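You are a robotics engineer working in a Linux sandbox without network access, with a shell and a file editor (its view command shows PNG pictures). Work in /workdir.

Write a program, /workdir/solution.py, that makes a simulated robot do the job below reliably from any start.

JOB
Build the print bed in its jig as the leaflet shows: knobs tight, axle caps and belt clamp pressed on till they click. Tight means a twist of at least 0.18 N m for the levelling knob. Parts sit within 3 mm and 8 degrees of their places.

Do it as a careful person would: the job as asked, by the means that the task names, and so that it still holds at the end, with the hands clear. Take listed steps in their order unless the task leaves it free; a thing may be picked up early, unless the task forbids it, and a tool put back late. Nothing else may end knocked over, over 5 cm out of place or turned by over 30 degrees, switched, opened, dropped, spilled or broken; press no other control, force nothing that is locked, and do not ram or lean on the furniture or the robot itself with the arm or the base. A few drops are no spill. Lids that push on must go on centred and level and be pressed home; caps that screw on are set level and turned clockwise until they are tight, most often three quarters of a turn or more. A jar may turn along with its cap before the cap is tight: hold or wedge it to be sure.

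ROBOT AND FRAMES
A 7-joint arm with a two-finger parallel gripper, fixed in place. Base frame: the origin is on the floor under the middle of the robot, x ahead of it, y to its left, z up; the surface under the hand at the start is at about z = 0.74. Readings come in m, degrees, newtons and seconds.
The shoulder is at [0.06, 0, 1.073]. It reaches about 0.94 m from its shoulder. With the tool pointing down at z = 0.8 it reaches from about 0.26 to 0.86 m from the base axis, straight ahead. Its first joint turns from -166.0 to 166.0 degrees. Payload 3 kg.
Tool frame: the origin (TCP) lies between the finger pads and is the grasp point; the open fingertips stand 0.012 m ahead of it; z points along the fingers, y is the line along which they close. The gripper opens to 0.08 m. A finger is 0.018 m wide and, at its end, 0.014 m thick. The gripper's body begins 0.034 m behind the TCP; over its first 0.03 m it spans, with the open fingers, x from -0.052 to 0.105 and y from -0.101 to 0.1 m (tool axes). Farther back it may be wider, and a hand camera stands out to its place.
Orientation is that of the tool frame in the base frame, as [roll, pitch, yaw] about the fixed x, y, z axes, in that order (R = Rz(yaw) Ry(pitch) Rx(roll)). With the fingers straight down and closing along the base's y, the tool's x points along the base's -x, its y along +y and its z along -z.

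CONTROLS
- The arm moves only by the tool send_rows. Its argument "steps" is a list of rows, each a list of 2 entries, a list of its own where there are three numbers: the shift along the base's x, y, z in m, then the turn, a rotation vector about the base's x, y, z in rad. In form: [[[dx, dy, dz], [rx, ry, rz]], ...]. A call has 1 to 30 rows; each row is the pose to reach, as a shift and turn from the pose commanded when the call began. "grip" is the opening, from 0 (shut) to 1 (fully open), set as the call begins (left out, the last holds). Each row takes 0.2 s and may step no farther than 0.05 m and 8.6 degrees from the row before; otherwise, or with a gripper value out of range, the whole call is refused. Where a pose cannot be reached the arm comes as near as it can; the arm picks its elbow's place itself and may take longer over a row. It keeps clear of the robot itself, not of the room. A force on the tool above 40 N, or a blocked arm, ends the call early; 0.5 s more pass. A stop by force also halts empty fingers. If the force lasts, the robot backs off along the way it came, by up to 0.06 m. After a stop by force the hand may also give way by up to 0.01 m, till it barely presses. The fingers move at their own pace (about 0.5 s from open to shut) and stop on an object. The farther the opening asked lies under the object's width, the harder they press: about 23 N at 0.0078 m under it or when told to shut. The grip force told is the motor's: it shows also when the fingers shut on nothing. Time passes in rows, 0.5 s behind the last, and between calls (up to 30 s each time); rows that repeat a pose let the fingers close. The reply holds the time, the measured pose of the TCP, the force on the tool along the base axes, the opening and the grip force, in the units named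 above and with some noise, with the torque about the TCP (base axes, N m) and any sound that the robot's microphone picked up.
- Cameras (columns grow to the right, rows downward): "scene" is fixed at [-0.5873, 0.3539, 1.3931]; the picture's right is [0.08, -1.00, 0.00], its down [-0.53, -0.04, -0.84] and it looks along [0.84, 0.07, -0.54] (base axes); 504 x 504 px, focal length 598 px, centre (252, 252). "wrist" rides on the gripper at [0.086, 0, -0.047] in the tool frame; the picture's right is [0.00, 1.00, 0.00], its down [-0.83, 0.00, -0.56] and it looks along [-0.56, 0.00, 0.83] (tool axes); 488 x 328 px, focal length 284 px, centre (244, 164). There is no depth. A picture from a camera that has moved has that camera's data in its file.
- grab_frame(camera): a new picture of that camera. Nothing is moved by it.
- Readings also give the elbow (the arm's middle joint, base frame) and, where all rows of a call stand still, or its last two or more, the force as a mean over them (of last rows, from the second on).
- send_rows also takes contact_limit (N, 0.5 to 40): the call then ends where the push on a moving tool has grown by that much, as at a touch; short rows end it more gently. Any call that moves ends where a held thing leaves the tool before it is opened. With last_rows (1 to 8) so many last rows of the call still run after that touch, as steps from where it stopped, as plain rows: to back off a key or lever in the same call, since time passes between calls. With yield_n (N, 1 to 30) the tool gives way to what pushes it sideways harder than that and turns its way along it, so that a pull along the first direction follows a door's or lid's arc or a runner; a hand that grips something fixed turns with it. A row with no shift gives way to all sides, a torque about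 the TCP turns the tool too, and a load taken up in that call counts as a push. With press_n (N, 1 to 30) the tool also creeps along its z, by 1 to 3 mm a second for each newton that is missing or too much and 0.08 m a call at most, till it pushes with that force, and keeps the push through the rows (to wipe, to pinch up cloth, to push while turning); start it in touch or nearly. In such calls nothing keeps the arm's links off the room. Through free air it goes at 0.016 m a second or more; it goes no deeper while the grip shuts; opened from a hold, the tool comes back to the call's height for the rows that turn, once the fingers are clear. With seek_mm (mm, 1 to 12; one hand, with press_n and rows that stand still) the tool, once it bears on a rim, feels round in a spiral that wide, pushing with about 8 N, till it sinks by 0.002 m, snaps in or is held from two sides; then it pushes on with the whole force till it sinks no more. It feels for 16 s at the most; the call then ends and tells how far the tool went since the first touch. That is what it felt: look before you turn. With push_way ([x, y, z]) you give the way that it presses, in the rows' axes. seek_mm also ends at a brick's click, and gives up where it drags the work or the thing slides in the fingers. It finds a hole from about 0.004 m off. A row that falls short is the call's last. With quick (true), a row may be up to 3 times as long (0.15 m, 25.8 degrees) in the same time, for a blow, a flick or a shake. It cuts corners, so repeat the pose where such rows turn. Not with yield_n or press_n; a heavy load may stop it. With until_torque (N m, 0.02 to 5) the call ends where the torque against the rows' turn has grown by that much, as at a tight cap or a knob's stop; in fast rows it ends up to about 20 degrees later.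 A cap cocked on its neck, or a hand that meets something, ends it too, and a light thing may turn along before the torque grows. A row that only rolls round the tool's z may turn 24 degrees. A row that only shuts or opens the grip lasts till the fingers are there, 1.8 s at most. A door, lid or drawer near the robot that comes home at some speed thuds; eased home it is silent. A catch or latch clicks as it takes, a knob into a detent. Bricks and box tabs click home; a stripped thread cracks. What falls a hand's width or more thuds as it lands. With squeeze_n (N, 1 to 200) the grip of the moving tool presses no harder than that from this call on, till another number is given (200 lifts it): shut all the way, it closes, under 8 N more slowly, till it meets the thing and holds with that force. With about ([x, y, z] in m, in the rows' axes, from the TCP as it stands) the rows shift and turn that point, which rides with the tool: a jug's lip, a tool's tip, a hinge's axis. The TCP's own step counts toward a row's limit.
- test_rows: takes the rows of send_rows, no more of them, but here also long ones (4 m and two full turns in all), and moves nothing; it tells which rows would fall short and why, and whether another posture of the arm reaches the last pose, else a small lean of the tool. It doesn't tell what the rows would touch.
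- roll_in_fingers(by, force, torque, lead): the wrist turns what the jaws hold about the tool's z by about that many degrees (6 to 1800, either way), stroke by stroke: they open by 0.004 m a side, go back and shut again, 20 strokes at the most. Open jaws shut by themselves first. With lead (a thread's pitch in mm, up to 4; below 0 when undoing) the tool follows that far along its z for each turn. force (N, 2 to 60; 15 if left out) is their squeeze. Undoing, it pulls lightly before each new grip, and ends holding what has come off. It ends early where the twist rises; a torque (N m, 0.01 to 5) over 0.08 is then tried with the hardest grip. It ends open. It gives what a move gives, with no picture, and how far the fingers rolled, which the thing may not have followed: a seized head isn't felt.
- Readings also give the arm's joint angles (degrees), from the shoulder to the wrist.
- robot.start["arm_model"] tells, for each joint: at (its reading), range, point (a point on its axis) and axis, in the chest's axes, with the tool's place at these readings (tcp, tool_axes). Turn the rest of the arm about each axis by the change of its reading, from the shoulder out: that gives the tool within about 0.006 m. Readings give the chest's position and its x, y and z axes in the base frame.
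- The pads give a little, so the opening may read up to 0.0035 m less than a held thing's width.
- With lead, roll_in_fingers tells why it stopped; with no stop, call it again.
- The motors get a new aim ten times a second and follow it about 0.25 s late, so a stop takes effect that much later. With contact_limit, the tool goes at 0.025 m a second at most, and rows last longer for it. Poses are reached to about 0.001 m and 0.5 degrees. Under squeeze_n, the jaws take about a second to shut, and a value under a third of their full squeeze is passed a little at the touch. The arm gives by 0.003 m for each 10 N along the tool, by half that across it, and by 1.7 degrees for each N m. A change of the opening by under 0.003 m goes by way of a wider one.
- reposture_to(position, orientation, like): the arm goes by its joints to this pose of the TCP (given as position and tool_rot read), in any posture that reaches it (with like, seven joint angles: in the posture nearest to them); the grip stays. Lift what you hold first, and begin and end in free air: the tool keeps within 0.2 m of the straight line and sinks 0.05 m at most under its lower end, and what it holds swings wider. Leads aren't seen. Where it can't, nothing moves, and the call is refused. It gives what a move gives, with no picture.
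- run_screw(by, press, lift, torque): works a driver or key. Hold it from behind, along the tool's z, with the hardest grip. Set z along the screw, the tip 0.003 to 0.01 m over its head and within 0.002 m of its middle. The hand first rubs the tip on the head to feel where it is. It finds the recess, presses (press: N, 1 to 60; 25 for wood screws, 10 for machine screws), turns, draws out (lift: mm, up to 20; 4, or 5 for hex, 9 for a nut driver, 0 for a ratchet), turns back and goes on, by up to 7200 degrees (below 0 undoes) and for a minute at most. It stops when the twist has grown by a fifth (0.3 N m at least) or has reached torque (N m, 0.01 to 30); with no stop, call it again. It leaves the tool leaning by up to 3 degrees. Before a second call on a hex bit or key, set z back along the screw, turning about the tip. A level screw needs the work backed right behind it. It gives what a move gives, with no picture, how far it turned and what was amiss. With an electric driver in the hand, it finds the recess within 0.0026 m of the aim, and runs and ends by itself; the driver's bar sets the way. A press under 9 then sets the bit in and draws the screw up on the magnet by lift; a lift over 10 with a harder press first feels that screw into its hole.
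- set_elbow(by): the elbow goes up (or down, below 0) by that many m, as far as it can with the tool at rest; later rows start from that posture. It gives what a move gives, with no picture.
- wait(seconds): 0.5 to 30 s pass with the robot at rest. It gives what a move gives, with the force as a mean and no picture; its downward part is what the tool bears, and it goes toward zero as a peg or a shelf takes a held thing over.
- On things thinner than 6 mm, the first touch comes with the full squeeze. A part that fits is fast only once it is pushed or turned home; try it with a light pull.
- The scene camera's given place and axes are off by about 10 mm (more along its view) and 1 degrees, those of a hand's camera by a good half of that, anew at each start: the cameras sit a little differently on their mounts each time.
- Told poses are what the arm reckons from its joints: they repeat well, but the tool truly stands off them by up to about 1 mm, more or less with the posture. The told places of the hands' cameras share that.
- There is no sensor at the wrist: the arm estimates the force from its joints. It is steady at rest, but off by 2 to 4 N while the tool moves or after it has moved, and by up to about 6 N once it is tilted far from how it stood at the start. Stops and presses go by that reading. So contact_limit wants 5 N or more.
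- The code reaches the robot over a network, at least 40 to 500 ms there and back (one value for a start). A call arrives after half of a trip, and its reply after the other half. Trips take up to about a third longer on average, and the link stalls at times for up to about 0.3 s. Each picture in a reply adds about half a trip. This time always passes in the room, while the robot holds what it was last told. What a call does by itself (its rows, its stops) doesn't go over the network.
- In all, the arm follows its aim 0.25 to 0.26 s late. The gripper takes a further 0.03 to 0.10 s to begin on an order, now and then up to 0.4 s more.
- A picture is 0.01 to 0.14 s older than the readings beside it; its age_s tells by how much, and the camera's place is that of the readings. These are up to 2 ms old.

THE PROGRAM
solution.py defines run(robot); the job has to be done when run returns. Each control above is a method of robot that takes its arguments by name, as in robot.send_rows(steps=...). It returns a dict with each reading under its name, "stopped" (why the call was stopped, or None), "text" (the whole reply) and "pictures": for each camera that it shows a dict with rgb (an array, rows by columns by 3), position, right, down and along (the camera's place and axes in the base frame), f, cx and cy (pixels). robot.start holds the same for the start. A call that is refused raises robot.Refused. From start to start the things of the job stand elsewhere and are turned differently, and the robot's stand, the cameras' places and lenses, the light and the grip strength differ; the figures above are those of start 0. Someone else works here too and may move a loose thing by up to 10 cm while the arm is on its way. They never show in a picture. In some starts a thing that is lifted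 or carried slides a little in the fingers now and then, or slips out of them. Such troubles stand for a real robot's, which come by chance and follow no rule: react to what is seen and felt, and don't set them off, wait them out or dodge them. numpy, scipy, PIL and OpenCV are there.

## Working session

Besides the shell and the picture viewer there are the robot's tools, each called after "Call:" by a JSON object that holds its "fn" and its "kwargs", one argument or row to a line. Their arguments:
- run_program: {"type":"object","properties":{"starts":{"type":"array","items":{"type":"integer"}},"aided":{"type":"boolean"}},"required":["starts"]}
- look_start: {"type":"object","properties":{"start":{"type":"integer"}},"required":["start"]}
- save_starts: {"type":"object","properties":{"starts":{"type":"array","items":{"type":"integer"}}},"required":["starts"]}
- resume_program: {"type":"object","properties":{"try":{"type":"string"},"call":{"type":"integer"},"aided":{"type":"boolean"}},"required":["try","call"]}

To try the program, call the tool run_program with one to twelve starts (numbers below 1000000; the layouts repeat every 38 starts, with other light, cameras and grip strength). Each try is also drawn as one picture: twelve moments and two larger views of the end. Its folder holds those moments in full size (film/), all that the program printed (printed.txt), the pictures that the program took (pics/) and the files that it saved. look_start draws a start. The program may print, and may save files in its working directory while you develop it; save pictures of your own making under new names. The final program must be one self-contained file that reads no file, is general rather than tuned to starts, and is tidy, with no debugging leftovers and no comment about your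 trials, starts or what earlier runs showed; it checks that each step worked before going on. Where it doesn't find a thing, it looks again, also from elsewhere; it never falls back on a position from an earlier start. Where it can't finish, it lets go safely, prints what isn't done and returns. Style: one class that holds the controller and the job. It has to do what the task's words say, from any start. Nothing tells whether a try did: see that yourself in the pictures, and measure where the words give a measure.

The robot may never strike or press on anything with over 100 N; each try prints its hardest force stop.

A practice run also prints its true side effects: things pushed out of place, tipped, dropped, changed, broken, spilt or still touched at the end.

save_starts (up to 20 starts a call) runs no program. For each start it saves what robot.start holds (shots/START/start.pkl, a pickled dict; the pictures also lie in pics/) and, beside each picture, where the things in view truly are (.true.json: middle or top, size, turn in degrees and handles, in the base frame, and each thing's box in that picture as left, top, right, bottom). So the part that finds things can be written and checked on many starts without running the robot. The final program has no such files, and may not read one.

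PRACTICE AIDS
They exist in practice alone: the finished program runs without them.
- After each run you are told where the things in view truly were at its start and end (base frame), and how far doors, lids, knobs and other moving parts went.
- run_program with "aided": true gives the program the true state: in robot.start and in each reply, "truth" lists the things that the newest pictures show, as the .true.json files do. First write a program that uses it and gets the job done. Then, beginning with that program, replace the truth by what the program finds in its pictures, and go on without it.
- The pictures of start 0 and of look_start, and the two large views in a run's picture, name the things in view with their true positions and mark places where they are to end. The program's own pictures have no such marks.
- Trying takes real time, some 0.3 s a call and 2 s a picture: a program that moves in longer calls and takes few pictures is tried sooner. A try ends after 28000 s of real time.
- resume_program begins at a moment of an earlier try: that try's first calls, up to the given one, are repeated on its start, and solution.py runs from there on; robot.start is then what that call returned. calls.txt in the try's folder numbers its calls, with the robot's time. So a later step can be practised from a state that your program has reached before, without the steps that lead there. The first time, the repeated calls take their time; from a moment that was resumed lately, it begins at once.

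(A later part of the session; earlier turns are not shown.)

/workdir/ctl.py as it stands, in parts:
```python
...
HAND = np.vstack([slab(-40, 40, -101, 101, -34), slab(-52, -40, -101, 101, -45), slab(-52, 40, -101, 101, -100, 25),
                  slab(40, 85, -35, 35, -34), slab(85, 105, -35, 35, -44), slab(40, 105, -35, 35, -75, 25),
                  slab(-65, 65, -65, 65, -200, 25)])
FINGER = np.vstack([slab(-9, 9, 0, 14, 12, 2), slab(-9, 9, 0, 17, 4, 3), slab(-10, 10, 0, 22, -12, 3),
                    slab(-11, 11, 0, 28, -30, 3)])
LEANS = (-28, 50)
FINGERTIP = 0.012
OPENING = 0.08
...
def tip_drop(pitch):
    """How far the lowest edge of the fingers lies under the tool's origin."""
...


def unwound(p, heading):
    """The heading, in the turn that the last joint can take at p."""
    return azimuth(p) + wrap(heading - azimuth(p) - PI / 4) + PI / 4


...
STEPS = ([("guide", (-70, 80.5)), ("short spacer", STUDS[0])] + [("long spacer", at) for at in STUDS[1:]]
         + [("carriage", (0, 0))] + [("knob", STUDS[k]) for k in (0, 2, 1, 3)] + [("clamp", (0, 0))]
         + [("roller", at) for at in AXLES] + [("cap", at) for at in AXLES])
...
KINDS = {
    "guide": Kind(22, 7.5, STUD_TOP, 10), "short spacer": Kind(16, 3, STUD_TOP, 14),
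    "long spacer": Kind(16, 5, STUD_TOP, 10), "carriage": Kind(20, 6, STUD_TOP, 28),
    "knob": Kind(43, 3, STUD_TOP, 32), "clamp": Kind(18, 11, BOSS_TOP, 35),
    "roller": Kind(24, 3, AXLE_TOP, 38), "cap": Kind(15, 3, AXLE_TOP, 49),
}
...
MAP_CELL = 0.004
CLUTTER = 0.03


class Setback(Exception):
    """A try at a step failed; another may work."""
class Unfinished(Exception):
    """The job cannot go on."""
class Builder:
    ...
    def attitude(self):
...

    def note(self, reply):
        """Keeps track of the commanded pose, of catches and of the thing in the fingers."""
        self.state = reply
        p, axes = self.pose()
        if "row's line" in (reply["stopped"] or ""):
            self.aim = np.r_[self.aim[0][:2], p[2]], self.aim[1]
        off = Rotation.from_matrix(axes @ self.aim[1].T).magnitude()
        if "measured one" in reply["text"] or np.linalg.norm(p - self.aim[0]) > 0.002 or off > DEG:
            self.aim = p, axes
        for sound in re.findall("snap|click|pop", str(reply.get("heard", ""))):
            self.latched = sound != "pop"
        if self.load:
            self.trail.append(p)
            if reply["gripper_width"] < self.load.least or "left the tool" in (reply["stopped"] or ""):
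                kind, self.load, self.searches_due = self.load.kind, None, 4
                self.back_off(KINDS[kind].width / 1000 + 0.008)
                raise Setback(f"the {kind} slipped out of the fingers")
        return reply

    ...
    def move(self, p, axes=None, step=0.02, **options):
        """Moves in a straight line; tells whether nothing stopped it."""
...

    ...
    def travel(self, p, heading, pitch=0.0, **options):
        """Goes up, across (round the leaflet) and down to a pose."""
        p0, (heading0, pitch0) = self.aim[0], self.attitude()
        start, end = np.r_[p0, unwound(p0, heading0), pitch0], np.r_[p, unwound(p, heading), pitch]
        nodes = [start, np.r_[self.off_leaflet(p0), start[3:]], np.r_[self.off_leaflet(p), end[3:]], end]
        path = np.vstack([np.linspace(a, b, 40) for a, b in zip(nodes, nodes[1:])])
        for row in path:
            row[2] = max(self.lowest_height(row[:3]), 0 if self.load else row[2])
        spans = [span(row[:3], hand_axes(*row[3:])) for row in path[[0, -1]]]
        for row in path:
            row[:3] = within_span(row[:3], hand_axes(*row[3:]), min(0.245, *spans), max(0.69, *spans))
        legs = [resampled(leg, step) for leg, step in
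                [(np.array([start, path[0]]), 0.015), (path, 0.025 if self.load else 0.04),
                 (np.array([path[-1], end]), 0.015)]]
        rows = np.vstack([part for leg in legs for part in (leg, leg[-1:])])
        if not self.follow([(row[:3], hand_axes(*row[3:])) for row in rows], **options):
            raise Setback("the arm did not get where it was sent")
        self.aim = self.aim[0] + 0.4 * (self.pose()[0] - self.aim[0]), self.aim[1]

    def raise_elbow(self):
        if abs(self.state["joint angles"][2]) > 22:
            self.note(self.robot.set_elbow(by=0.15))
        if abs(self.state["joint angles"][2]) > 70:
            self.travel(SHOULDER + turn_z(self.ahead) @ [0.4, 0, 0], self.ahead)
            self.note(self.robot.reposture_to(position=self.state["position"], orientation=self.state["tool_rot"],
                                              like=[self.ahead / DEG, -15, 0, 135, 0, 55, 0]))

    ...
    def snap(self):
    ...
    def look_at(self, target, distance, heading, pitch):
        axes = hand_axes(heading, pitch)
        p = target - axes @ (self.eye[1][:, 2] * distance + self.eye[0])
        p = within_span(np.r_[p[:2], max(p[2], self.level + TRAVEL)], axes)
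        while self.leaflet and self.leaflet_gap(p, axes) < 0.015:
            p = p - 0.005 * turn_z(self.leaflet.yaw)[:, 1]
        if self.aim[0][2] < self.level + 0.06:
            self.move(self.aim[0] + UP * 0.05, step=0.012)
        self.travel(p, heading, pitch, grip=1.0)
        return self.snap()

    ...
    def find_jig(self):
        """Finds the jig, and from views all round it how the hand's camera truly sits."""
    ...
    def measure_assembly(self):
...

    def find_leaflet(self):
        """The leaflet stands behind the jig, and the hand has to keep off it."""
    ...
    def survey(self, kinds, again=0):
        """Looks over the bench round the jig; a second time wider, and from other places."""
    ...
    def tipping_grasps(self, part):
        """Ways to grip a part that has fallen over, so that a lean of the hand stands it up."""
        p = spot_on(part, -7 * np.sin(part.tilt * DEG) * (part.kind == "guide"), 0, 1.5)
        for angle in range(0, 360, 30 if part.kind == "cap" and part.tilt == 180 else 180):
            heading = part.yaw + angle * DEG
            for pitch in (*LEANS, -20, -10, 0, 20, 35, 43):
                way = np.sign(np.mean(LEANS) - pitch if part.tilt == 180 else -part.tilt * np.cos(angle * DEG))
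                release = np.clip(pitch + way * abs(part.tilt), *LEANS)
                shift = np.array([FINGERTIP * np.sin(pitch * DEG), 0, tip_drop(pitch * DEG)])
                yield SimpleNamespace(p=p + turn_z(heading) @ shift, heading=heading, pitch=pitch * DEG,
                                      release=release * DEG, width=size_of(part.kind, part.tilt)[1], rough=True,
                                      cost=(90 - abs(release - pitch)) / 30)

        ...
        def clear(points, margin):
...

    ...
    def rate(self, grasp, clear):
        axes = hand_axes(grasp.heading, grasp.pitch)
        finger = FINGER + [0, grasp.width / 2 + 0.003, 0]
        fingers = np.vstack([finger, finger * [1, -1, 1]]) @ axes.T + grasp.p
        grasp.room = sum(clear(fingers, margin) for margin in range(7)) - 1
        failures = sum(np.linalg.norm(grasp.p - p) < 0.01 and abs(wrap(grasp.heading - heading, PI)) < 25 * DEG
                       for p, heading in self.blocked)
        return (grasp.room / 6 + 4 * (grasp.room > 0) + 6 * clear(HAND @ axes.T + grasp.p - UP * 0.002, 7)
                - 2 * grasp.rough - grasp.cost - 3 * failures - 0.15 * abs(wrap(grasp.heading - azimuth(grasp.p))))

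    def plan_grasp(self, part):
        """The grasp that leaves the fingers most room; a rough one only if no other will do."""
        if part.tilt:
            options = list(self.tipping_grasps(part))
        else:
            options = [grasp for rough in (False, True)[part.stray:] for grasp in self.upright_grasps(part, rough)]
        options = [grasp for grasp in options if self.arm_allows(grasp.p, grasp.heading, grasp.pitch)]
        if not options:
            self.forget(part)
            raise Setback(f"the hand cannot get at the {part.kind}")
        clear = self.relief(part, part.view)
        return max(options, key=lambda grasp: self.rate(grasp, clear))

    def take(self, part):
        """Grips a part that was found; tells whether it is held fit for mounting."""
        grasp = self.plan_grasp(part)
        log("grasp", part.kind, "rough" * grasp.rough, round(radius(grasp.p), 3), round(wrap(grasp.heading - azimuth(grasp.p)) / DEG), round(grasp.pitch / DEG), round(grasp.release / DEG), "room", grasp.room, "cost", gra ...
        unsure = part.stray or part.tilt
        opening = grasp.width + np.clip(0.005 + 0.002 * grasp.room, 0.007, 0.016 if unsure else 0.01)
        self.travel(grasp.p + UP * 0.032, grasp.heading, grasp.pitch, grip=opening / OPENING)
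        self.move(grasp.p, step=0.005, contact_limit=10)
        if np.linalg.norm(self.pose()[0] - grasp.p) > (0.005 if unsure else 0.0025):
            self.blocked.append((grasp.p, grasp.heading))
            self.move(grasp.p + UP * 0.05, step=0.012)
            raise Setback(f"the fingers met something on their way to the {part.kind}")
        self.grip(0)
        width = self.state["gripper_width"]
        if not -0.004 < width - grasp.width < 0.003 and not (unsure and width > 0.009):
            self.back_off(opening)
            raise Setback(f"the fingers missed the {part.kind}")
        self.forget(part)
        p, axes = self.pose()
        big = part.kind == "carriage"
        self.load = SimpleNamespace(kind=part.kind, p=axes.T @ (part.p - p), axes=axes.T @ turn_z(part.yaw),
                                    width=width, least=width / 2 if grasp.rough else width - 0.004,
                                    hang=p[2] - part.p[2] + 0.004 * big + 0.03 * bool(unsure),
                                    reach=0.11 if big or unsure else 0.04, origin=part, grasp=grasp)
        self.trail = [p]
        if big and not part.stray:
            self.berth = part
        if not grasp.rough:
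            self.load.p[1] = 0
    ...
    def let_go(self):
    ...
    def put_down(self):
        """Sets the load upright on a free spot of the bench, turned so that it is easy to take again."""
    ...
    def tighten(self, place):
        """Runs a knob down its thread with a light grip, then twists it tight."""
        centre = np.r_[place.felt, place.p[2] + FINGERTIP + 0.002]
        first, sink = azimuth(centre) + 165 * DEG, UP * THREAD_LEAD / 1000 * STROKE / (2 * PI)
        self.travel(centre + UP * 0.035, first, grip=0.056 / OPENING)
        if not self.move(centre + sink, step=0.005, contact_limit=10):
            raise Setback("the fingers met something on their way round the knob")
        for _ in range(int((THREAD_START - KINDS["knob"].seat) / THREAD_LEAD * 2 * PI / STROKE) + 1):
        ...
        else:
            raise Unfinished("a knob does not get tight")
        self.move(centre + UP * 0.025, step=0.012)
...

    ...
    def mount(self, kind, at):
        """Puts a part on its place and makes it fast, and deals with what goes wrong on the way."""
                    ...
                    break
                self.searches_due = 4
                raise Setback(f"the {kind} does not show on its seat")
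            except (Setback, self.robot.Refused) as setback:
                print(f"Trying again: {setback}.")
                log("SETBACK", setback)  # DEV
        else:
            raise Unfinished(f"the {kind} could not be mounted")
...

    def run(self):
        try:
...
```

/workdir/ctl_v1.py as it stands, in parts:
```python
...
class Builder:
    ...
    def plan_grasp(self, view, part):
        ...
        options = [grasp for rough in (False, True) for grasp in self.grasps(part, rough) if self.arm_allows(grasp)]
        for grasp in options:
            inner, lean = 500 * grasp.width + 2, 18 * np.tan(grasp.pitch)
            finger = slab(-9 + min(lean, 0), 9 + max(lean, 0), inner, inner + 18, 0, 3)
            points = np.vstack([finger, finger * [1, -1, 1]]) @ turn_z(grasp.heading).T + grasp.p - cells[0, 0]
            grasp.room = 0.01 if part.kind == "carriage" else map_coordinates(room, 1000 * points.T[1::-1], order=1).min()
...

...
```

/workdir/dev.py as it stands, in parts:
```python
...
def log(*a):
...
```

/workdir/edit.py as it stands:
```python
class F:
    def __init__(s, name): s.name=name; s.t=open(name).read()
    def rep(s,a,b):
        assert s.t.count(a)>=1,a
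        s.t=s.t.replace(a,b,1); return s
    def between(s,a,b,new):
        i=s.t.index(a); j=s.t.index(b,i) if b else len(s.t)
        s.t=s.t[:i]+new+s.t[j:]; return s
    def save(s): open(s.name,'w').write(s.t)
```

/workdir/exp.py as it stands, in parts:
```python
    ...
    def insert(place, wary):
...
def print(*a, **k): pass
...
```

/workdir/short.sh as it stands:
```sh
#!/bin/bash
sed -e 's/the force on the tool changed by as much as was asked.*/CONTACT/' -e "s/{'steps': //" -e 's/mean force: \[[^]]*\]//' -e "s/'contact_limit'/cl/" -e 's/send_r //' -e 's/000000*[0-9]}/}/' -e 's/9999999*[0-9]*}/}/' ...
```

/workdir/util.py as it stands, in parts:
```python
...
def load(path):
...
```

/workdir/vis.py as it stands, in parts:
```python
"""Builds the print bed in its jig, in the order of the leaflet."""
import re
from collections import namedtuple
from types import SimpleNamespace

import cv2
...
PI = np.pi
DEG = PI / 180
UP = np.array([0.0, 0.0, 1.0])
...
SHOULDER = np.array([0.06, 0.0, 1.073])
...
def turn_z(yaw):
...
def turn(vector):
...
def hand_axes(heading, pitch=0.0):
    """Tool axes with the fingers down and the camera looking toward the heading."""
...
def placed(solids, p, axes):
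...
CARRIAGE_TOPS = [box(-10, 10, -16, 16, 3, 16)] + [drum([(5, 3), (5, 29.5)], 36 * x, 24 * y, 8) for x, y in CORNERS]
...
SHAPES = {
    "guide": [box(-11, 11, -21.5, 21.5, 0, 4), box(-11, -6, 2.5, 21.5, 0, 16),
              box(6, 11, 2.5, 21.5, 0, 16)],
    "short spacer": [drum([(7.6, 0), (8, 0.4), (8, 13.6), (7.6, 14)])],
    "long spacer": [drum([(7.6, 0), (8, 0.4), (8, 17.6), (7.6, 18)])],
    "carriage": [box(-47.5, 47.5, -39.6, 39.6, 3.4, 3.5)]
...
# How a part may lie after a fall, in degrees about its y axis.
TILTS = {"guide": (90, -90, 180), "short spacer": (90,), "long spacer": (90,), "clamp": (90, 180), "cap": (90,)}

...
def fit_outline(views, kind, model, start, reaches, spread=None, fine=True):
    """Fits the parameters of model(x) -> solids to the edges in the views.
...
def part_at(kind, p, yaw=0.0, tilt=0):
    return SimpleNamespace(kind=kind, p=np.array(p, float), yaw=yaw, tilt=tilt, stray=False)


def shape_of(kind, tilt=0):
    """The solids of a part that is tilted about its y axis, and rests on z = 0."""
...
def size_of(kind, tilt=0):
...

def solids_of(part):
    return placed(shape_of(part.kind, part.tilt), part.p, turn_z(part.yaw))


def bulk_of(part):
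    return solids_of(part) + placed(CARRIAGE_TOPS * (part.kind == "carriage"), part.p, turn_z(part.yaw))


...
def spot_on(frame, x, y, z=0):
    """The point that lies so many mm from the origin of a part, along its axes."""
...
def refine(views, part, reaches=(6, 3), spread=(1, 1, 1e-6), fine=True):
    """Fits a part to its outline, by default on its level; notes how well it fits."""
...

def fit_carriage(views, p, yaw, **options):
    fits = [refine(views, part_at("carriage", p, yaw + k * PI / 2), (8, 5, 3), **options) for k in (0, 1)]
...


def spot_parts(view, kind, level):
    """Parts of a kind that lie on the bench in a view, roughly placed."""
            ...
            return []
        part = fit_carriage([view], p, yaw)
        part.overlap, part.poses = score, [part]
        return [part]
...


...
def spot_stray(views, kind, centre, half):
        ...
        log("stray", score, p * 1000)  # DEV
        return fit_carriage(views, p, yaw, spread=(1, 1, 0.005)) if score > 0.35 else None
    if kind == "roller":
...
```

```bash
cd /workdir && python3 - <<'E'
from edit import F
f=F('vis.py')
f.rep('"clamp": (90, 180), "cap": (90,)}','"clamp": (62, 90, 180), "cap": (90,)}')
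f.rep('''    return SimpleNamespace(kind=kind, p=np.array(p, float), yaw=yaw, tilt=tilt, stray=False)''','''    return SimpleNamespace(kind=kind, p=np.array(p, float), yaw=yaw, tilt=tilt, lean=np.eye(3), stray=False)''')
f.rep('''def solids_of(part):
    return placed(shape_of(part.kind, part.tilt), part.p, turn_z(part.yaw))''','''def axes_of(part):
    return part.lean @ turn_z(part.yaw)


def solids_of(part):
    return placed(shape_of(part.kind, part.tilt), part.p, axes_of(part))''')
f.rep('''placed(CARRIAGE_TOPS * (part.kind == "carriage"), part.p, turn_z(part.yaw))''','''placed(CARRIAGE_TOPS * (part.kind == "carriage"), part.p, axes_of(part))''')
f.between('def fit_carriage(','def spot_parts','''def fit_leaning_carriage(views, p, yaw):
    def model(x):
        return placed(SHAPES["carriage"], x[:3], turn([x[4], x[5], 0]) @ turn_z(x[3]))

    x, fit, _ = max((fit_outline(views, "carriage", model, [*p, yaw + by, 0, 0], (20, 14, 8, 5, 3))
                     for by in (0, PI / 2)), key=lambda each: each[1])
    part = part_at("carriage", x[:3], x[3])
    part.lean, part.fit = turn([x[4], x[5], 0]), fit
    return part if fit > 0.6 else None


''')
f.rep('''        part = fit_carriage([view], p, yaw)
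''','''        part = max((refine([view], part_at(kind, p, yaw + by), (8, 5, 3)) for by in (0, PI / 2)),
                   key=lambda each: each.fit)
''')
f.rep('''return fit_carriage(views, p, yaw, spread=(1, 1, 0.005)) if score > 0.35 else None''','''return fit_leaning_carriage(views, p, yaw) if score > 0.25 else None''')
f.rep('import re\nfrom collections import namedtuple\n','import re\nfrom collections import namedtuple\nfrom contextlib import suppress\n')
f.save()

f=F('ctl.py')
f.rep('LEANS = (-28, 50)\n','')
f.rep('''def unwound(p, heading):''','''def leans(tip):
    """The least and greatest pitch, in degrees, at which the hand clears the bench with the fingers that high."""
    free = [pitch for pitch in range(-45, 70)
            if (HAND @ hand_axes(0, pitch * DEG).T)[:, 2].min() + tip_drop(pitch * DEG) + tip > 0.0045]
    return free[0], free[-1]


def unwound(p, heading):''')
f.rep('''        p0, (heading0, pitch0) = self.aim[0], self.attitude()
        start, end''','''        if abs(self.aim[1][2, 1]) > 0.02:
            self.move(self.aim[0] + UP * 0.05, hand_axes(*self.attitude()), step=0.005)
        p0, (heading0, pitch0) = self.aim[0], self.attitude()
        start, end''')
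f.rep('''        self.travel(p, heading, pitch, grip=1.0)
        return self.snap()''','''        with suppress(Setback):
            self.travel(p, heading, pitch, grip=1.0)
        return self.snap()''')
f.between('''        p = spot_on(part, -7 * np.sin''','''                release = np.clip''','''        along, tip = {"guide": (-7, 1.5), "clamp": (4.5, 6.5)}.get(part.kind, (0, 1.5))
        p, limits = spot_on(part, along * np.sin(part.tilt * DEG), 0, tip), leans(tip / 1000)
        for angle in range(0, 360, 30 if part.kind == "cap" and part.tilt == 180 else 180):
            heading = part.yaw + angle * DEG
            for pitch in (*limits, -20, -10, 0, 20, 35, 43):
                way = np.sign(np.mean(limits) - pitch if part.tilt == 180 else -part.tilt * np.cos(angle * DEG))
''')
f.rep('''np.clip(pitch + way * abs(part.tilt), *LEANS)''','''np.clip(pitch + way * abs(part.tilt), *limits)''')
f.rep('''cost=(90 - abs(release - pitch)) / 30)''','''cost=(min(abs(part.tilt), 90) - abs(release - pitch)) / 15)''')
f.rep('''        axes = hand_axes(grasp.heading, grasp.pitch)
        finger = FINGER + [0, grasp.width / 2 + 0.003, 0]
        fingers = np.vstack([finger, finger * [1, -1, 1]]) @ axes.T + grasp.p''','''        finger = FINGER + [0, grasp.width / 2 + 0.003, 0]
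        fingers = np.vstack([finger, finger * [1, -1, 1]]) @ grasp.axes.T + grasp.p''')
f.rep('clear(HAND @ axes.T + grasp.p - UP * 0.002, 7)','clear(HAND @ grasp.axes.T + grasp.p - UP * 0.001, 7)')
f.rep('''        options = [grasp for grasp in options if self.arm_allows''','''        for grasp in options:
            grasp.p = part.p + part.lean @ (grasp.p - part.p)
            grasp.axes = part.lean @ hand_axes(grasp.heading, grasp.pitch)
        options = [grasp for grasp in options if self.arm_allows''')
f.rep('''        self.travel(grasp.p + UP * 0.032, grasp.heading, grasp.pitch, grip=opening / OPENING)
''','''        above = grasp.p + part.lean @ UP * 0.032
        self.travel(above, grasp.heading, grasp.pitch, grip=opening / OPENING)
        if part.lean[2, 2] < 1:
            self.move(above, grasp.axes)
''')
f.rep('''            self.move(grasp.p + UP * 0.05, step=0.012)
            raise Setback(f"the fingers met''','''            self.move(above + UP * 0.02, step=0.012)
            raise Setback(f"the fingers met''')
f.rep('''axes=axes.T @ turn_z(part.yaw),''','''axes=axes.T @ axes_of(part),''')
f.between('    def run(self):',None,'''    def retire(self):
        """Sets down whatever is still held, and takes the hand clear of the work."""
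        with suppress(Setback, self.robot.Refused):
            if self.load:
                self.put_down()
        with suppress(Setback, self.robot.Refused):
            if self.load:
                self.move(np.r_[self.aim[0][:2], self.level], step=0.005, contact_limit=7)
                self.let_go()
            self.travel(SHOULDER + turn_z(self.ahead) @ [0.4, 0, -0.05], self.ahead, grip=1.0)

    def run(self):
        try:
            self.find_jig()
            self.find_leaflet()
            self.survey(list(KINDS))
            log("stock", sorted((p.kind, round(float(p.overlap), 2)) for p in self.loose))  # DEV
            for kind, at in STEPS:
                self.mount(kind, at)
                if kind == "carriage":
                    self.carriage = self.mounted[-1]
                if kind in ("carriage", "knob"):
                    self.measure_assembly()
            print("The print bed is built.")
        except (Unfinished, Setback, self.robot.Refused) as reason:
            print(f"Stopped: {reason}. Not done:", ", ".join(kind for kind, _ in STEPS[len(self.mounted):]))
        self.retire()
''')
f.save()
E
python3 - <<'E'
import sys; sys.path.insert(0,'/workdir')
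from devutil import *
print(leans(0.0015),leans(0.0065))
print(size_of('clamp',62)*1000, np.vstack(shape_of('clamp',62))[:,[0,2]].round(4)[::2]*1000)
E
(cat exp_drop.py; echo 'SEED=1; CHANCE={"guide":1,"clamp":1,"carriage":1,"knob":1,"short spacer":1}; MODES=[0.35,0.27,0.28,0.1]; SKIP=(7,8,9)') > exp.py; cat vis.py ctl.py dev.py exp.py > solution.py
```

```text
(-28, 50) (-31, 54)
[24.29 35.6  21.03] [[ -6.5  15.5]
 [  1.8   0. ]
 [  3.9  21. ]
 [ 12.1   5.5]
 [-12.1   7.1]
 [ -8.4   0. ]
 [ -4.2  11.3]
 [ -0.4   4.2]]
```

```bash
cd /workdir && python3 - <<'E'
from edit import F
f=F('ctl.py')
f.rep(''', self.ahead, grip=1.0)

    def run''',''', self.ahead)

    def run''')
f.rep('raise Unfinished("a knob does not get tight")','raise Setback("the knob does not get tight")')
f.rep('''                self.searches_due = 4
                raise Setback(f"the {kind} does not show on its seat")
            except (Setback, self.robot.Refused) as setback:
''','''                raise Setback(f"the {kind} does not show on its seat")
            except (Setback, self.robot.Refused) as setback:
                if on:
                    self.searches_due = SEARCHES
''')
f.rep('self.load.kind, None, 4','self.load.kind, None, SEARCHES')
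f.rep('CLUTTER = 0.03\n','CLUTTER = 0.03\nSEARCHES = 4\n')
f.save()
E
cat vis.py ctl.py dev.py exp.py > solution.py; cat > brief.sh <<'E'
#!/bin/bash
for d in "$@"; do echo "== $d"; grep -v '^  #[0-9]* picture' runs/$d/log.txt | awk '/^  #/{n=$1; if ($0 ~ /over 40|above 40|40 N|blocked|out of reach/) print "STOP" n; next} /^(DROP|SETBACK|FAILED|FLIPPED)/{print $0 n; next} {print}' | grep -v '^hold\|^lowered\|^inserted\|^jig\|^brass\|^bed\|^carriage\|^leaflet\|^stray\|^sits\|^put\|^stock' | sed -e 's/\[[^]]*\]//g' -e 's/\([0-9]\.[0-9][0-9]\)[0-9]*/\1/g' -e 's/  */ /g' -e 's/ the / /g' -e 's/slipped out of fingers/slip/' -e 's/ spacer//' | awk '/^seen/{printf "%s(t%s f%s) ", $1, $4, $6; next} /^grasp/{ if ($3=="rough") printf "rough(q%s>%s r%s) ", $6,$7,$9; else printf "g(r%s) ", $8; next} /^MOUNTED/{print; next} {printf "%s| ", $0}' ; echo; done
E
chmod +x brief.sh
```

```text
(no output)
```

Call:
{"fn": "run_program", "kwargs": {
  "starts": [11,20,33],
  "aided": true
}}

```text
start 11: the program ran to its end; ended at 2356 s after 997 calls; force stops 6, the hardest at 50 N; side effects: none; picture: runs/017_start11/film.png
truly, at the start (base frame, m): cable guide middle [0.109, 0.561, 0.748], turned 21.0 degrees; long spacer middle [0.269, 0.333, 0.749], turned 3.0 degrees; long spacer middle [0.216, 0.552, 0.749], turned 151.0 degrees; long spacer middle [0.0, 0.638, 0.749], turned -80.0 degrees; short spacer middle [0.193, 0.356, 0.747], turned -167.0 degrees; bed carriage middle [0.179, 0.75, 0.755], turned 132.0 degrees; rail roller middle [0.753, 0.441, 0.745], turned 79.0 degrees; rail roller middle [0.206, 0.495, 0.745], turned -118.0 degrees; rail roller middle [0.528, 0.321, 0.745], turned -95.0 degrees; rail roller middle [0.603, 0.296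, 0.745], turned 29.0 degrees; levelling knob middle [0.494, 0.542, 0.745], turned 28.0 degrees; axle cap middle [0.116, 0.492, 0.747], turned -3.0 degrees; levelling knob middle [0.391, 0.228, 0.745], turned -7.0 degrees; axle cap middle [0.822, 0.33, 0.747], turned -21.0 degrees; levelling knob middle [0.628, 0.427, 0.745], turned 21.0 degrees; axle cap middle [0.573, 0.384, 0.747], turned 154.0 degrees
truly, at the end (base frame, m): cable guide middle [0.395, 0.55, 0.758], turned -45.0 degrees; long spacer middle [0.289, 0.444, 0.759], turned -17.0 degrees; long spacer middle [0.487, 0.443, 0.759], turned 121.0 degrees; long spacer middle [0.387, 0.344, 0.759], turned -125.0 degrees; bed carriage middle [0.388, 0.444, 0.783], turned 135.0 degrees; rail roller middle [0.396, 0.402, 0.783], turned -72.0 degrees; rail roller middle [0.38, 0.486, 0.783], turned -58.0 degrees; rail roller middle [0.43, 0.435, 0.783], turned 130.0 degrees; rail roller middle [0.449, 0.425, 0.755], turned -80.0 degrees; levelling knob middle [0.289, 0.639, 0.745], turned 31.0 degrees; axle cap middle [0.38, 0.486, 0.796], turned 32.0 degrees; levelling knob middle [0.388, 0.543, 0.777], turned -81.0 degrees; axle cap middle [0.345, 0.452, 0.796], turned 94.0 degrees; levelling knob middle [0.628, 0.427, 0.745], turned 21.0 degrees; axle cap middle [0.396, 0.401, 0.796], turned -77.0 degrees; levelling knob middle [0.562, 0.108, 0.745], turned -84.0 degrees

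start 20: the program ran to its end; ended at 1385 s after 675 calls; force stops 0; side effects: none; picture: runs/017_start20/film.png
truly, at the start (base frame, m): cable guide middle [-0.009, 0.763, 0.748], turned 161.0 degrees; long spacer middle [-0.02, 0.548, 0.749], turned 130.0 degrees; long spacer middle [0.119, 0.356, 0.749], turned 48.0 degrees; long spacer middle [0.171, 0.506, 0.749], turned -36.0 degrees; short spacer middle [0.039, 0.552, 0.747], turned 13.0 degrees; bed carriage middle [0.121, 0.64, 0.755], turned -53.0 degrees; rail roller middle [0.546, 0.093, 0.745], turned 118.0 degrees; rail roller middle [0.495, 0.292, 0.745], turned 175.0 degrees; rail roller middle [0.526, 0.231, 0.745], turned -72.0 degrees; rail roller middle [0.651, 0.283, 0.745], turned 99.0 degrees; levelling knob middle [0.385, 0.263, 0.745], turned -136.0 degrees; axle cap middle [0.317, 0.242, 0.747], turned 59.0 degrees; levelling knob middle [0.347, 0.623, 0.745], turned 44.0 degrees; axle cap middle [0.144, 0.388, 0.747], turned -51.0 degrees; levelling knob middle [0.736, 0.293, 0.745], turned 10.0 degrees; axle cap middle [0.511, 0.433, 0.747], turned -50.0 degrees
truly, at the end (base frame, m): cable guide middle [0.324, 0.551, 0.758], turned -46.0 degrees; long spacer middle [0.218, 0.444, 0.759], turned 71.0 degrees; long spacer middle [0.317, 0.345, 0.759], turned 18.0 degrees; long spacer middle [0.415, 0.444, 0.759], turned -66.0 degrees; bed carriage middle [0.316, 0.444, 0.783], turned -45.0 degrees; rail roller middle [0.274, 0.453, 0.783], turned -122.0 degrees; rail roller middle [0.308, 0.486, 0.783], turned -80.0 degrees; rail roller middle [0.358, 0.435, 0.783], turned 46.0 degrees; rail roller middle [0.324, 0.401, 0.783], turned -157.0 degrees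; levelling knob middle [0.316, 0.543, 0.777], turned 144.0 degrees; axle cap middle [0.274, 0.453, 0.796], turned -78.0 degrees; levelling knob middle [0.008, 0.557, 0.745], turned 30.0 degrees; axle cap middle [0.308, 0.486, 0.796], turned 8.0 degrees; axle cap middle [0.358, 0.435, 0.796], turned 39.0 degrees; levelling knob middle [0.596, 0.489, 0.745], turned 47.0 degrees; axle cap middle [0.324, 0.401, 0.796], turned 27.0 degrees

start 33: the program ran to its end; ended at 2414 s after 927 calls; force stops 0; side effects: none; picture: runs/017_start33/film.png
truly, at the start (base frame, m): cable guide middle [0.361, 0.516, 0.748], turned -110.0 degrees; long spacer middle [0.644, 0.239, 0.749], turned 23.0 degrees; long spacer middle [0.699, 0.214, 0.749], turned -55.0 degrees; long spacer middle [0.364, 0.133, 0.749], turned -118.0 degrees; short spacer middle [0.4, 0.416, 0.747], turned 9.0 degrees; bed carriage middle [0.52, 0.393, 0.755], turned 102.0 degrees; rail roller middle [0.527, 0.245, 0.745], turned 149.0 degrees; rail roller middle [0.377, 0.18, 0.745], turned -19.0 degrees; rail roller middle [0.404, -0.046, 0.745], turned -174.0 degrees; rail roller middle [0.664, -0.106, 0.745], turned -148.0 degrees; levelling knob middle [0.589, -0.194, 0.745], turned 85.0 degrees; axle cap middle [0.377, -0.087, 0.747], turned -99.0 degrees; levelling knob middle [0.682, -0.276, 0.745], turned -29.0 degrees; axle cap middle [0.553, -0.114, 0.747], turned -32.0 degrees; levelling knob middle [0.711, -0.196, 0.745], turned 11.0 degrees; axle cap middle [0.62, -0.079, 0.747], turned -120.0 degrees
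truly, at the end (base frame, m): cable guide middle [0.618, 0.161, 0.758], turned -90.0 degrees; long spacer middle [0.608, 0.021, 0.759], turned 9.0 degrees; long spacer middle [0.468, 0.16, 0.759], turned 24.0 degrees; long spacer middle [0.468, 0.02, 0.759], turned 167.0 degrees; short spacer middle [0.608, 0.161, 0.761], turned -53.0 degrees; bed carriage middle [0.538, 0.091, 0.783], turned 90.0 degrees; rail roller middle [0.562, 0.127, 0.783], turned 104.0 degrees; rail roller middle [0.562, 0.054, 0.783], turned 63.0 degrees; rail roller middle [0.514, 0.055, 0.783], turned -172.0 degrees; rail roller middle [0.514, 0.127, 0.783], turned -110.0 degrees; levelling knob middle [0.608, 0.16, 0.777], turned 48.0 degrees; axle cap middle [0.567, 0.076, 0.779], turned -84.0 degrees; levelling knob middle [0.682, -0.276, 0.745], turned -29.0 degrees; axle cap middle [0.562, 0.127, 0.796], turned 73.0 degrees; levelling knob middle [0.711, -0.196, 0.745], turned 11.0 degrees; axle cap middle [0.515, 0.055, 0.797], turned 34.0 degrees
```

```bash
cd /workdir && ./brief.sh 017_start11 017_start20 017_start33
```

```text
== 017_start11
seen(t0 f0.87) g(r6) DROP guide bench #31| SETBACK guide slip#36| seen(t0 f0.87) g(r6) MOUNTED guide
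seen(t0 f0.91) g(r6) DROP short bench #68| SETBACK short slip#73| found short 135.32 90 0.51| rough(q-20>50 r-1) SETBACK fingers met something on their way to short#86| found short 45.63 90 0.58| rough(q-10>50 r-1) SETBACK fingers met something on their way to short#95| found short 31.89 90 0.51| rough(q-10>50 r-1) SETBACK fingers met something on their way to short#104| found short 0.0 0 0.52| rough(q8>8 r-1) SETBACK fingers met something on their way to short#113| STOP#114| seen(t0 f0.92) g(r6) sought short | MOUNTED short
seen(t0 f0.96) g(r6) DROP long jig #134| SETBACK long slip#139| found long 0.0 0 0.91| rough(q0>0 r6) SETBACK long had fallen onto jig#156| found long 0.0 0 0.0| STOP#167| seen(t0 f0.98) g(r6) MOUNTED long
seen(t0 f0.98) g(r6) DROP long bench #184| SETBACK long slip#189| found long 0.0 0 0.0| seen(t90 f0.98) rough(q0>-28 r1) STOP#215| seen(t0 f0.88) g(r6) sought long | MOUNTED long
STOP#231| seen(t90 f0.97) rough(q20>-28 r6) seen(t90 f0.98) rough(q50>-28 r6) SETBACK long slip#252| found long 0.0 0 0.0| STOP#261| seen(t0 f1.0) g(r6) sought long | MOUNTED long
STOP#275| seen(t0 f0.99) g(r6) DROP carriage near #280| SETBACK carriage slip#285| found carriage 135.11 0 0.85| MOUNTED carriage
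seen(t0 f0.95) g(r6) DROP knob bench #304| SETBACK knob slip#309| seen(t0 f0.97) g(r6) felt knob | MOUNTED knob
seen(t0 f0.98) g(r6) DROP clamp bench #384| SETBACK clamp slip#389| seen(t180 f0.90) rough(q54>-31 r-1) STOP#409| seen(t90 f0.96) rough(q54>-31 r6) seen(t0 f1.0) g(r6) MOUNTED clamp
seen(t0 f1.0) g(r6) MOUNTED roller
seen(t0 f1.0) g(r6) DROP roller jig #451| SETBACK roller slip#456| found roller 0.0 0 None| rough(q0>0 r5) SETBACK roller had fallen onto jig#473| seen(t0 f1.0) g(r6) MOUNTED roller
seen(t0 f1.0) g(r6) DROP roller bench #500| SETBACK roller slip#505| seen(t0 f1.0) g(r6) SETBACK roller slip#521| seen(t0 f0.86) rough(q32>32 r6) seen(t0 f1.0) g(r6) MOUNTED roller
found roller 0.0 0 None| rough(q8>8 r-1) SETBACK fingers met something on their way to roller#579| found roller 0.0 0 None| rough(q8>8 r-1) SETBACK fingers met something on their way to roller#589| found roller 0.0 0 None| rough(q8>8 r-1) SETBACK fingers met something on their way to roller#598| found roller 0.0 0 None| rough(q0>0 r-1) SETBACK fingers met something on their way to roller#607| STOP#608| found roller 0.0 0 None| rough(q-8>-8 r-1) SETBACK fingers met something on their way to roller#617| STOP#618| found roller 0.0 0 None| rough(q8>8 r-1) STOP#625| SETBACK arm did not get where it was sent#625| found roller 0.0 0 None| rough(q8>8 r-1) SETBACK fingers met something on their way to roller#634| STOP#635| found roller 0.0 0 None| rough(q8>8 r-1) SETBACK fingers met something on their way to roller#645| STOP#646| found roller 0.0 0 None| rough(q8>8 r-1) SETBACK fingers met something on their way to roller#655| found roller 0.0 0 None| rough(q0>0 r-1) STOP#662| SETBACK arm did not get where it was sent#662| STOP#663| found roller 0.0 0 None| rough(q0>0 r-1) SETBACK fingers met something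 on their way to roller#672| STOP#673| found roller 0.0 0 None| rough(q-8>-8 r-1) SETBACK fingers met something on their way to roller#682| STOP#683| found roller 0.0 0 None| rough(q8>8 r-1) SETBACK fingers met something on their way to roller#692| STOP#693| found roller 0.0 0 None| rough(q8>8 r-1) SETBACK fingers met something on their way to roller#703| FAILED roller roller could not be mounted#703| seen(t0 f0.98) hollow 0.92| g(r6) DROP cap bench #708| SETBACK cap slip#713| found cap 0.0 0 0.41| rough(q0>0 r6) SETBACK fingers missed cap#726| found cap 0.0 0 0.44| rough(q-8>-8 r-1) SETBACK fingers met something on their way to cap#735| found cap 0.0 0 0.27| rough(q0>0 r-1) SETBACK fingers met something on their way to cap#744| STOP#751| seen(t0 f0.59) seen(t0 f0.96) hollow 0.94| g(r6) SETBACK cap slip#765| STOP#776| seen(t0 f0.98) hollow 0.97| g(r6) MOUNTED cap
STOP#790| seen(t90 f0.70) hollow 0.75| FLIPPED on purpose#795| rough(q-20>50 r6) seen(t90 f0.88) hollow 0.39| rough(q35>-28 r6) STOP#818| seen(t0 f0.98) hollow 0.99| g(r6) DROP cap bench #823| SETBACK cap slip#828| seen(t0 f0.82) hollow 0.95| g(r6) MOUNTED cap
seen(t0 f0.90) hollow 0.96| g(r6) DROP cap jig #856| SETBACK cap slip#861| found cap -0.0 0 0.74| rough(q0>0 r6) SETBACK cap had fallen onto jig#880| found cap 0.0 0 0.98| seen(t0 f0.98) hollow 0.96| g(r6) MOUNTED cap
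seen(t0 f0.94) hollow 0.89| rough(q16>16 r6) STOP#915| seen(t0 f0.96) hollow 0.94| g(r6) DROP cap bench #920| SETBACK cap slip#925| found cap 0.0 0 0.36| rough(q0>0 r6) SETBACK fingers missed cap#938| found cap -0.0 0 0.36| rough(q0>0 r6) SETBACK fingers missed cap#949| seen(t90 f0.63) hollow 0.77| rough(q-20>50 r6) seen(t90 f0.87) hollow 0.28| rough(q35>-28 r6) STOP#982| seen(t0 f1.0) hollow 0.94| g(r6) MOUNTED cap
real 1239.88 cpu 61.17| 
== 017_start20
seen(t0 f0.97) g(r6) DROP guide bench #31| SETBACK guide slip#36| seen(t0 f0.96) g(r6) SETBACK guide slid in fingers#52| seen(t0 f1.0) g(r6) SETBACK guide slip#65| found guide 314.60 0 0.78| seen(t0 f0.89) rough(q0>0 r6) seen(t0 f0.96) g(r6) MOUNTED guide
seen(t0 f0.92) g(r6) DROP short jig #101| SETBACK short slip#106| found short 0.0 0 0.93| rough(q0>0 r6) SETBACK short had fallen onto jig#123| found short -0.0 0 0.96| STOP#134| seen(t0 f0.88) g(r6) MOUNTED short
seen(t0 f0.98) g(r6) sought long | MOUNTED long
seen(t0 f0.96) g(r6) sought long | MOUNTED long
seen(t0 f0.96) g(r6) MOUNTED long
seen(t0 f0.98) g(r6) DROP carriage jig #193| SETBACK carriage slip#198| found carriage 135.13 0 0.97| rough(q0>0 r6) SETBACK carriage had fallen onto jig#217| STOP#228| seen(t0 f0.98) g(r6) MOUNTED carriage
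STOP#243| seen(t0 f0.95) g(r6) DROP knob bench #248| SETBACK knob slip#253| STOP#264| seen(t0 f0.96) g(r6) felt knob | MOUNTED knob
seen(t0 f1.0) g(r4) DROP clamp jig #329| SETBACK clamp slip#334| found clamp 110.45 90 0.99| seen(t90 f0.95) SETBACK hand cannot get at clamp#347| STOP#349| found clamp 110.58 90 0.97| SETBACK hand cannot get at clamp#354| found clamp 110.58 90 1.0| SETBACK hand cannot get at clamp#360| STOP#362| found clamp 110.57 90 0.97| SETBACK hand cannot get at clamp#367| found clamp 110.50 90 0.97| SETBACK hand cannot get at clamp#373| found clamp 110.53 90 0.97| SETBACK hand cannot get at clamp#379| STOP#381| found clamp 110.50 90 0.96| SETBACK hand cannot get at clamp#386| found clamp 110.71 90 0.97| SETBACK hand cannot get at clamp#392| found clamp 110.68 90 0.98| SETBACK hand cannot get at clamp#398| STOP#400| found clamp 110.70 90 0.96| SETBACK hand cannot get at clamp#405| found clamp 110.49 90 0.96| SETBACK hand cannot get at clamp#411| found clamp 110.66 90 0.97| SETBACK hand cannot get at clamp#417| found clamp 110.61 90 0.96| SETBACK hand cannot get at clamp#423| FAILED clamp clamp could not be mounted#423| STOP#425| seen(t0 f1.0) g(r6) SETBACK roller slip#433| found roller 0.0 0 None| rough(q16>16 r-1) SETBACK fingers met something on their way to roller#444| found roller 0.0 0 None| rough(q24>24 r-1) SETBACK fingers met something on their way to roller#453| found roller 0.0 0 None| rough(q16>16 r-1) SETBACK fingers met something on their way to roller#462| found roller 0.0 0 None| rough(q24>24 r-1) SETBACK fingers met something on their way to roller#471| STOP#472| seen(t0 f1.0) g(r6) MOUNTED roller
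STOP#485| seen(t0 f1.0) g(r6) DROP roller bench #490| SETBACK roller slip#495| found roller 0.0 0 None| rough(q0>0 r-1) SETBACK fingers met something on their way to roller#506| STOP#513| seen(t0 f1.0) g(r6) MOUNTED roller
STOP#526| seen(t0 f1.0) g(r6) MOUNTED roller
STOP#539| seen(t0 f1.0) g(r6) MOUNTED roller
STOP#552| seen(t0 f1.0) hollow 1.01| g(r6) MOUNTED cap
STOP#566| seen(t0 f1.0) hollow 1.01| g(r6) MOUNTED cap
seen(t0 f1.0) hollow 1.01| g(r6) DROP cap bench #584| SETBACK cap slip#589| seen(t0 f1.0) hollow 1.02| g(r6) MOUNTED cap
STOP#613| seen(t90 f0.64) hollow 0.64| FLIPPED on purpose#618| rough(q50>-28 r6) STOP#628| seen(t90 f0.97) hollow 0.92| rough(q-10>50 r6) STOP#642| seen(t0 f1.0) hollow 0.98| g(r6) SETBACK cap slip#650| seen(t0 f1.0) hollow 0.99| g(r6) MOUNTED cap
real 741.23 cpu 57.99| 
== 017_start33
seen(t0 f0.99) g(r6) DROP guide jig #31| SETBACK guide slip#36| found guide 269.08 0 0.91| rough(q0>0 r6) SETBACK guide had fallen onto jig#55| seen(t0 f1.0) g(r6) MOUNTED guide
seen(t0 f0.90) g(r6) DROP short jig #84| SETBACK short slip#89| found short -0.0 0 0.93| seen(t0 f0.92) g(r6) MOUNTED short
seen(t0 f0.95) g(r6) DROP long bench #120| SETBACK long slip#125| seen(t0 f0.96) g(r6) MOUNTED long
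seen(t0 f0.96) g(r6) DROP long bench #152| SETBACK long slip#157| seen(t90 f0.96) rough(q-10>50 r6) seen(t0 f0.96) g(r6) MOUNTED long
seen(t90 f0.33) seen(t90 f0.40) seen(t90 f1.0) rough(q-28>50 r6) seen(t0 f0.95) g(r6) MOUNTED long
seen(t0 f1.0) g(r6) DROP carriage jig #239| SETBACK carriage slip#244| found carriage 89.85 0 0.97| rough(q0>0 r6) SETBACK carriage had fallen onto jig#263| seen(t0 f0.99) g(r6) MOUNTED carriage
seen(t0 f0.97) g(r6) DROP knob bench #294| SETBACK knob slip#299| seen(t0 f0.97) g(r6) felt knob | MOUNTED knob
seen(t0 f1.0) g(r6) DROP clamp jig #372| SETBACK clamp slip#377| found clamp 289.22 62 0.75| rough(q43>-19 r0) SETBACK clamp had fallen onto jig#397| seen(t0 f1.0) g(r6) felt clamp | pushed True| MOUNTED clamp
seen(t0 f1.0) g(r6) DROP roller jig #431| SETBACK roller slip#436| found roller 0.0 0 None| rough(q16>16 r1) SETBACK roller had fallen onto jig#451| seen(t0 f1.0) g(r6) MOUNTED roller
seen(t0 f1.0) g(r6) DROP roller jig #478| SETBACK roller slip#483| found roller 0.0 0 None| rough(q0>0 r6) SETBACK roller had fallen onto jig#500| seen(t0 f1.0) g(r6) MOUNTED roller
STOP#523| seen(t0 f1.0) g(r6) DROP roller near #528| SETBACK roller slip#533| found roller 0.0 0 None| MOUNTED roller
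seen(t0 f1.0) g(r6) DROP roller jig #548| SETBACK roller slip#553| found roller 0.0 0 None| rough(q-8>-8 r6) SETBACK roller had fallen onto jig#570| seen(t0 f1.0) g(r6) MOUNTED roller
seen(t0 f1.0) hollow 0.99| g(r6) DROP cap bench #597| SETBACK cap slip#602| seen(t0 f1.0) hollow 0.97| g(r6) MOUNTED cap
seen(t0 f1.0) hollow 0.99| g(r6) DROP cap jig #634| SETBACK cap slip#639| found cap 0.0 0 0.81| rough(q0>0 r-1) SETBACK fingers met something on their way to cap#652| found cap 0.0 0 0.81| rough(q0>0 r-1) SETBACK fingers met something on their way to cap#661| found cap -0.0 0 0.83| rough(q0>0 r-1) SETBACK fingers met something on their way to cap#670| found cap 0.0 0 0.82| rough(q0>0 r-1) SETBACK fingers met something on their way to cap#679| seen(t90 f0.99) hollow 0.33| FLIPPED on purpose#684| rough(q-20>50 r6) seen(t0 f1.0) hollow 0.96| g(r6) MOUNTED cap
STOP#706| seen(t0 f1.0) hollow 0.44| rough(q50>-28 r6) STOP#716| seen(t90 f0.97) hollow 0.33| rough(q-20>50 r6) STOP#732| seen(t0 f1.0) hollow 0.96| g(r6) DROP cap near #737| SETBACK cap slip#742| found cap 0.0 0 0.79| rough(q0>0 r-1) SETBACK fingers met something on their way to cap#755| found cap -0.0 0 0.87| rough(q0>0 r-1) SETBACK fingers met something on their way to cap#764| found cap -0.0 0 0.87| rough(q0>0 r-1) SETBACK fingers met something on their way to cap#773| found cap -0.0 0 0.85| felt cap | pushed True| MOUNTED cap
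STOP#787| found cap -29.09 90 0.68| rough(q-28>50 r-1) SETBACK fingers met something on their way to cap#796| STOP#797| found cap -0.0 0 0.75| rough(q0>0 r-1) SETBACK fingers met something on their way to cap#806| STOP#807| found cap -24.33 90 0.72| rough(q-28>50 r-1) SETBACK fingers met something on their way to cap#816| STOP#817| found cap 60.04 90 0.74| rough(q20>-28 r-1) SETBACK fingers met something on their way to cap#826| found cap 224.19 90 0.75| rough(q-10>50 r-1) SETBACK fingers met something on their way to cap#835| STOP#836| found cap -0.0 0 0.74| rough(q0>0 r-1) SETBACK fingers met something on their way to cap#845| STOP#846| found cap 56.35 90 0.78| rough(q20>-28 r-1) SETBACK fingers met something on their way to cap#855| STOP#856| found cap -0.0 0 0.73| rough(q0>0 r-1) SETBACK fingers met something on their way to cap#865| STOP#866| found cap 246.19 90 0.80| rough(q-20>50 r-1) SETBACK fingers met something on their way to cap#875| STOP#876| found cap 59.79 90 0.75| rough(q50>-28 r-1) SETBACK fingers met something on their way to cap#885| STOP#886| found cap 244.83 90 0.78| rough(q-20>50 r-1) SETBACK fingers met something on their way to cap#895| STOP#896| found cap 255.75 90 0.69| rough(q-28>50 r-1) SETBACK fingers met something on their way to cap#905| STOP#906| found cap 245.53 90 0.78| rough(q50>50 r-1) SETBACK fingers met something on their way to cap#915| STOP#916| found cap -0.0 0 0.75| rough(q0>0 r-1) SETBACK fingers met something on their way to cap#925| FAILED cap cap could not be mounted#925| real 1163.86 cpu 65.02| 
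```

```bash
cd /workdir && for n in 114 167 215 231 608 625 662; do grep "^  #$n " runs/017_start11/log.txt | ./short.sh | cut -c1-420; done; echo; for n in 134 228 243 349 425; do grep "^  #$n " runs/017_start20/log.txt | ./short.sh | cut -c1-330; done; echo; grep -h "40 N\|limit" runs/017_start11/log.txt | grep -v contact_limit | ./short.sh | cut -c1-200 | head -12
```

```text
  #114 t272 set_el {'by': 0.15} -> [0.409, 0.5516, 0.8065] F[-0.8, 0.7, 0.5] Tz0.13 w0.0226 J[39, 45, 22, 95, -22, 52, -4] out of reach, approached as far as the arm can: row 1
  #167 t396 set_el {'by': 0.15} -> [0.4291, 0.4961, 0.9719] F[-0.2, 1.6, -0.1] Tz0.17 w0.08 J[46, 39, 10, 75, -5, 97, 3] out of reach, approached as far as the arm can: row 1
  #215 t504 set_el {'by': 0.15} -> [0.6855, 0.0795, 0.8062] F[0.6, 0.6, -1.1] Tz0.02 w0.023 J[-5, 36, 18, 119, 54, 0, -77] out of reach, approached as far as the arm can: row 1
  #231 t548 set_el {'by': 0.15} -> [0.3885, 0.3448, 0.8168] F[0.7, 1.7, -0.6] Tz0.12 w0.0234 J[74, 19, -24, 141, 21, 23, -14] out of reach, approached as far as the arm can: row 1
  #608 t1437 set_el {'by': 0.15} -> [0.4496, 0.4253, 0.8187] F[1.6, 1.2, -0.5] Tz0.14 w0.0316 J[38, 28, 9, 121, -9, 31, -21] out of reach, approached as far as the arm can: row 1 stops so far: 1, the hardest at 45 N
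  #625 t1477 (11, [-9.5, -0.8, -174.5]), 'grip': np.float64(0.39)} -> [0.4495, 0.4261, 0.8091] F[2.0, -0.2, 2.6] Tz0.32 w0.0304 J[27, 34, 21, 113, -17, 45, 14] stops so far: 2, the hardest at 45 N stopped in row 11: the force on the tool passed its limit at 40 N (the readings are from after the stop); the commanded pose is now the measured one
  #662 t1571 (12, [-9.9, -1.3, -171.9]), 'grip': np.float64(0.39)} -> [0.4494, 0.4261, 0.8098] F[1.5, -0.6, 0.5] Tz0.23 w0.0316 J[16, 34, 30, 120, -30, 34, -7] stops so far: 4, the hardest at 50 N stopped in row 12: the force on the tool passed its limit at 40 N (the readings are from after the stop); the commanded pose is now the measured one

  #134 t275 set_el {'by': 0.15} -> [0.3456, 0.501, 0.9563] F[-1.6, 0.6, -1.6] Tz0.15 w0.0798 J[55, 31, 6, 90, -2, 90, 2] out of reach, approached as far as the arm can: row 1
  #228 t463 set_el {'by': 0.15} -> [0.3452, 0.5016, 0.9565] F[-2.0, -1.0, -1.3] Tz0.43 w0.0801 J[41, 33, 24, 90, -10, 90, 8] out of reach, approached as far as the arm can: row 1
  #243 t488 set_el {'by': 0.15} -> [0.3241, 0.4577, 0.8813] F[-1.8, -0.3, -0.8] Tz0.17 w0.0801 J[35, 24, 25, 116, -6, 62, 18] out of reach, approached as far as the arm can: row 1
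  #349 t714 set_el {'by': 0.15} -> [0.4442, 0.5417, 0.8249] F[-1.6, -0.4, -1.4] Tz0.07 w0.0801 J[34, 42, 23, 100, -22, 44, -71] out of reach, approached as far as the arm can: row 1
  #425 t897 set_el {'by': 0.15} -> [0.401, 0.5033, 0.957] F[-0.8, 0.7, -0.8] Tz0.2 w0.0801 J[39, 39, 22, 80, -11, 94, 8] out of reach, approached as far as the arm can: row 1

  #625 t1477 (11, [-9.5, -0.8, -174.5]), 'grip': np.float64(0.39)} -> [0.4495, 0.4261, 0.8091] F[2.0, -0.2, 2.6] Tz0.32 w0.0304 J[27, 34, 21, 113, -17, 45, 14] stops so far: 2, the hardest at 45 N sto
  #662 t1571 (12, [-9.9, -1.3, -171.9]), 'grip': np.float64(0.39)} -> [0.4494, 0.4261, 0.8098] F[1.5, -0.6, 0.5] Tz0.23 w0.0316 J[16, 34, 30, 120, -30, 34, -7] stops so far: 4, the hardest at 50 N sto
```

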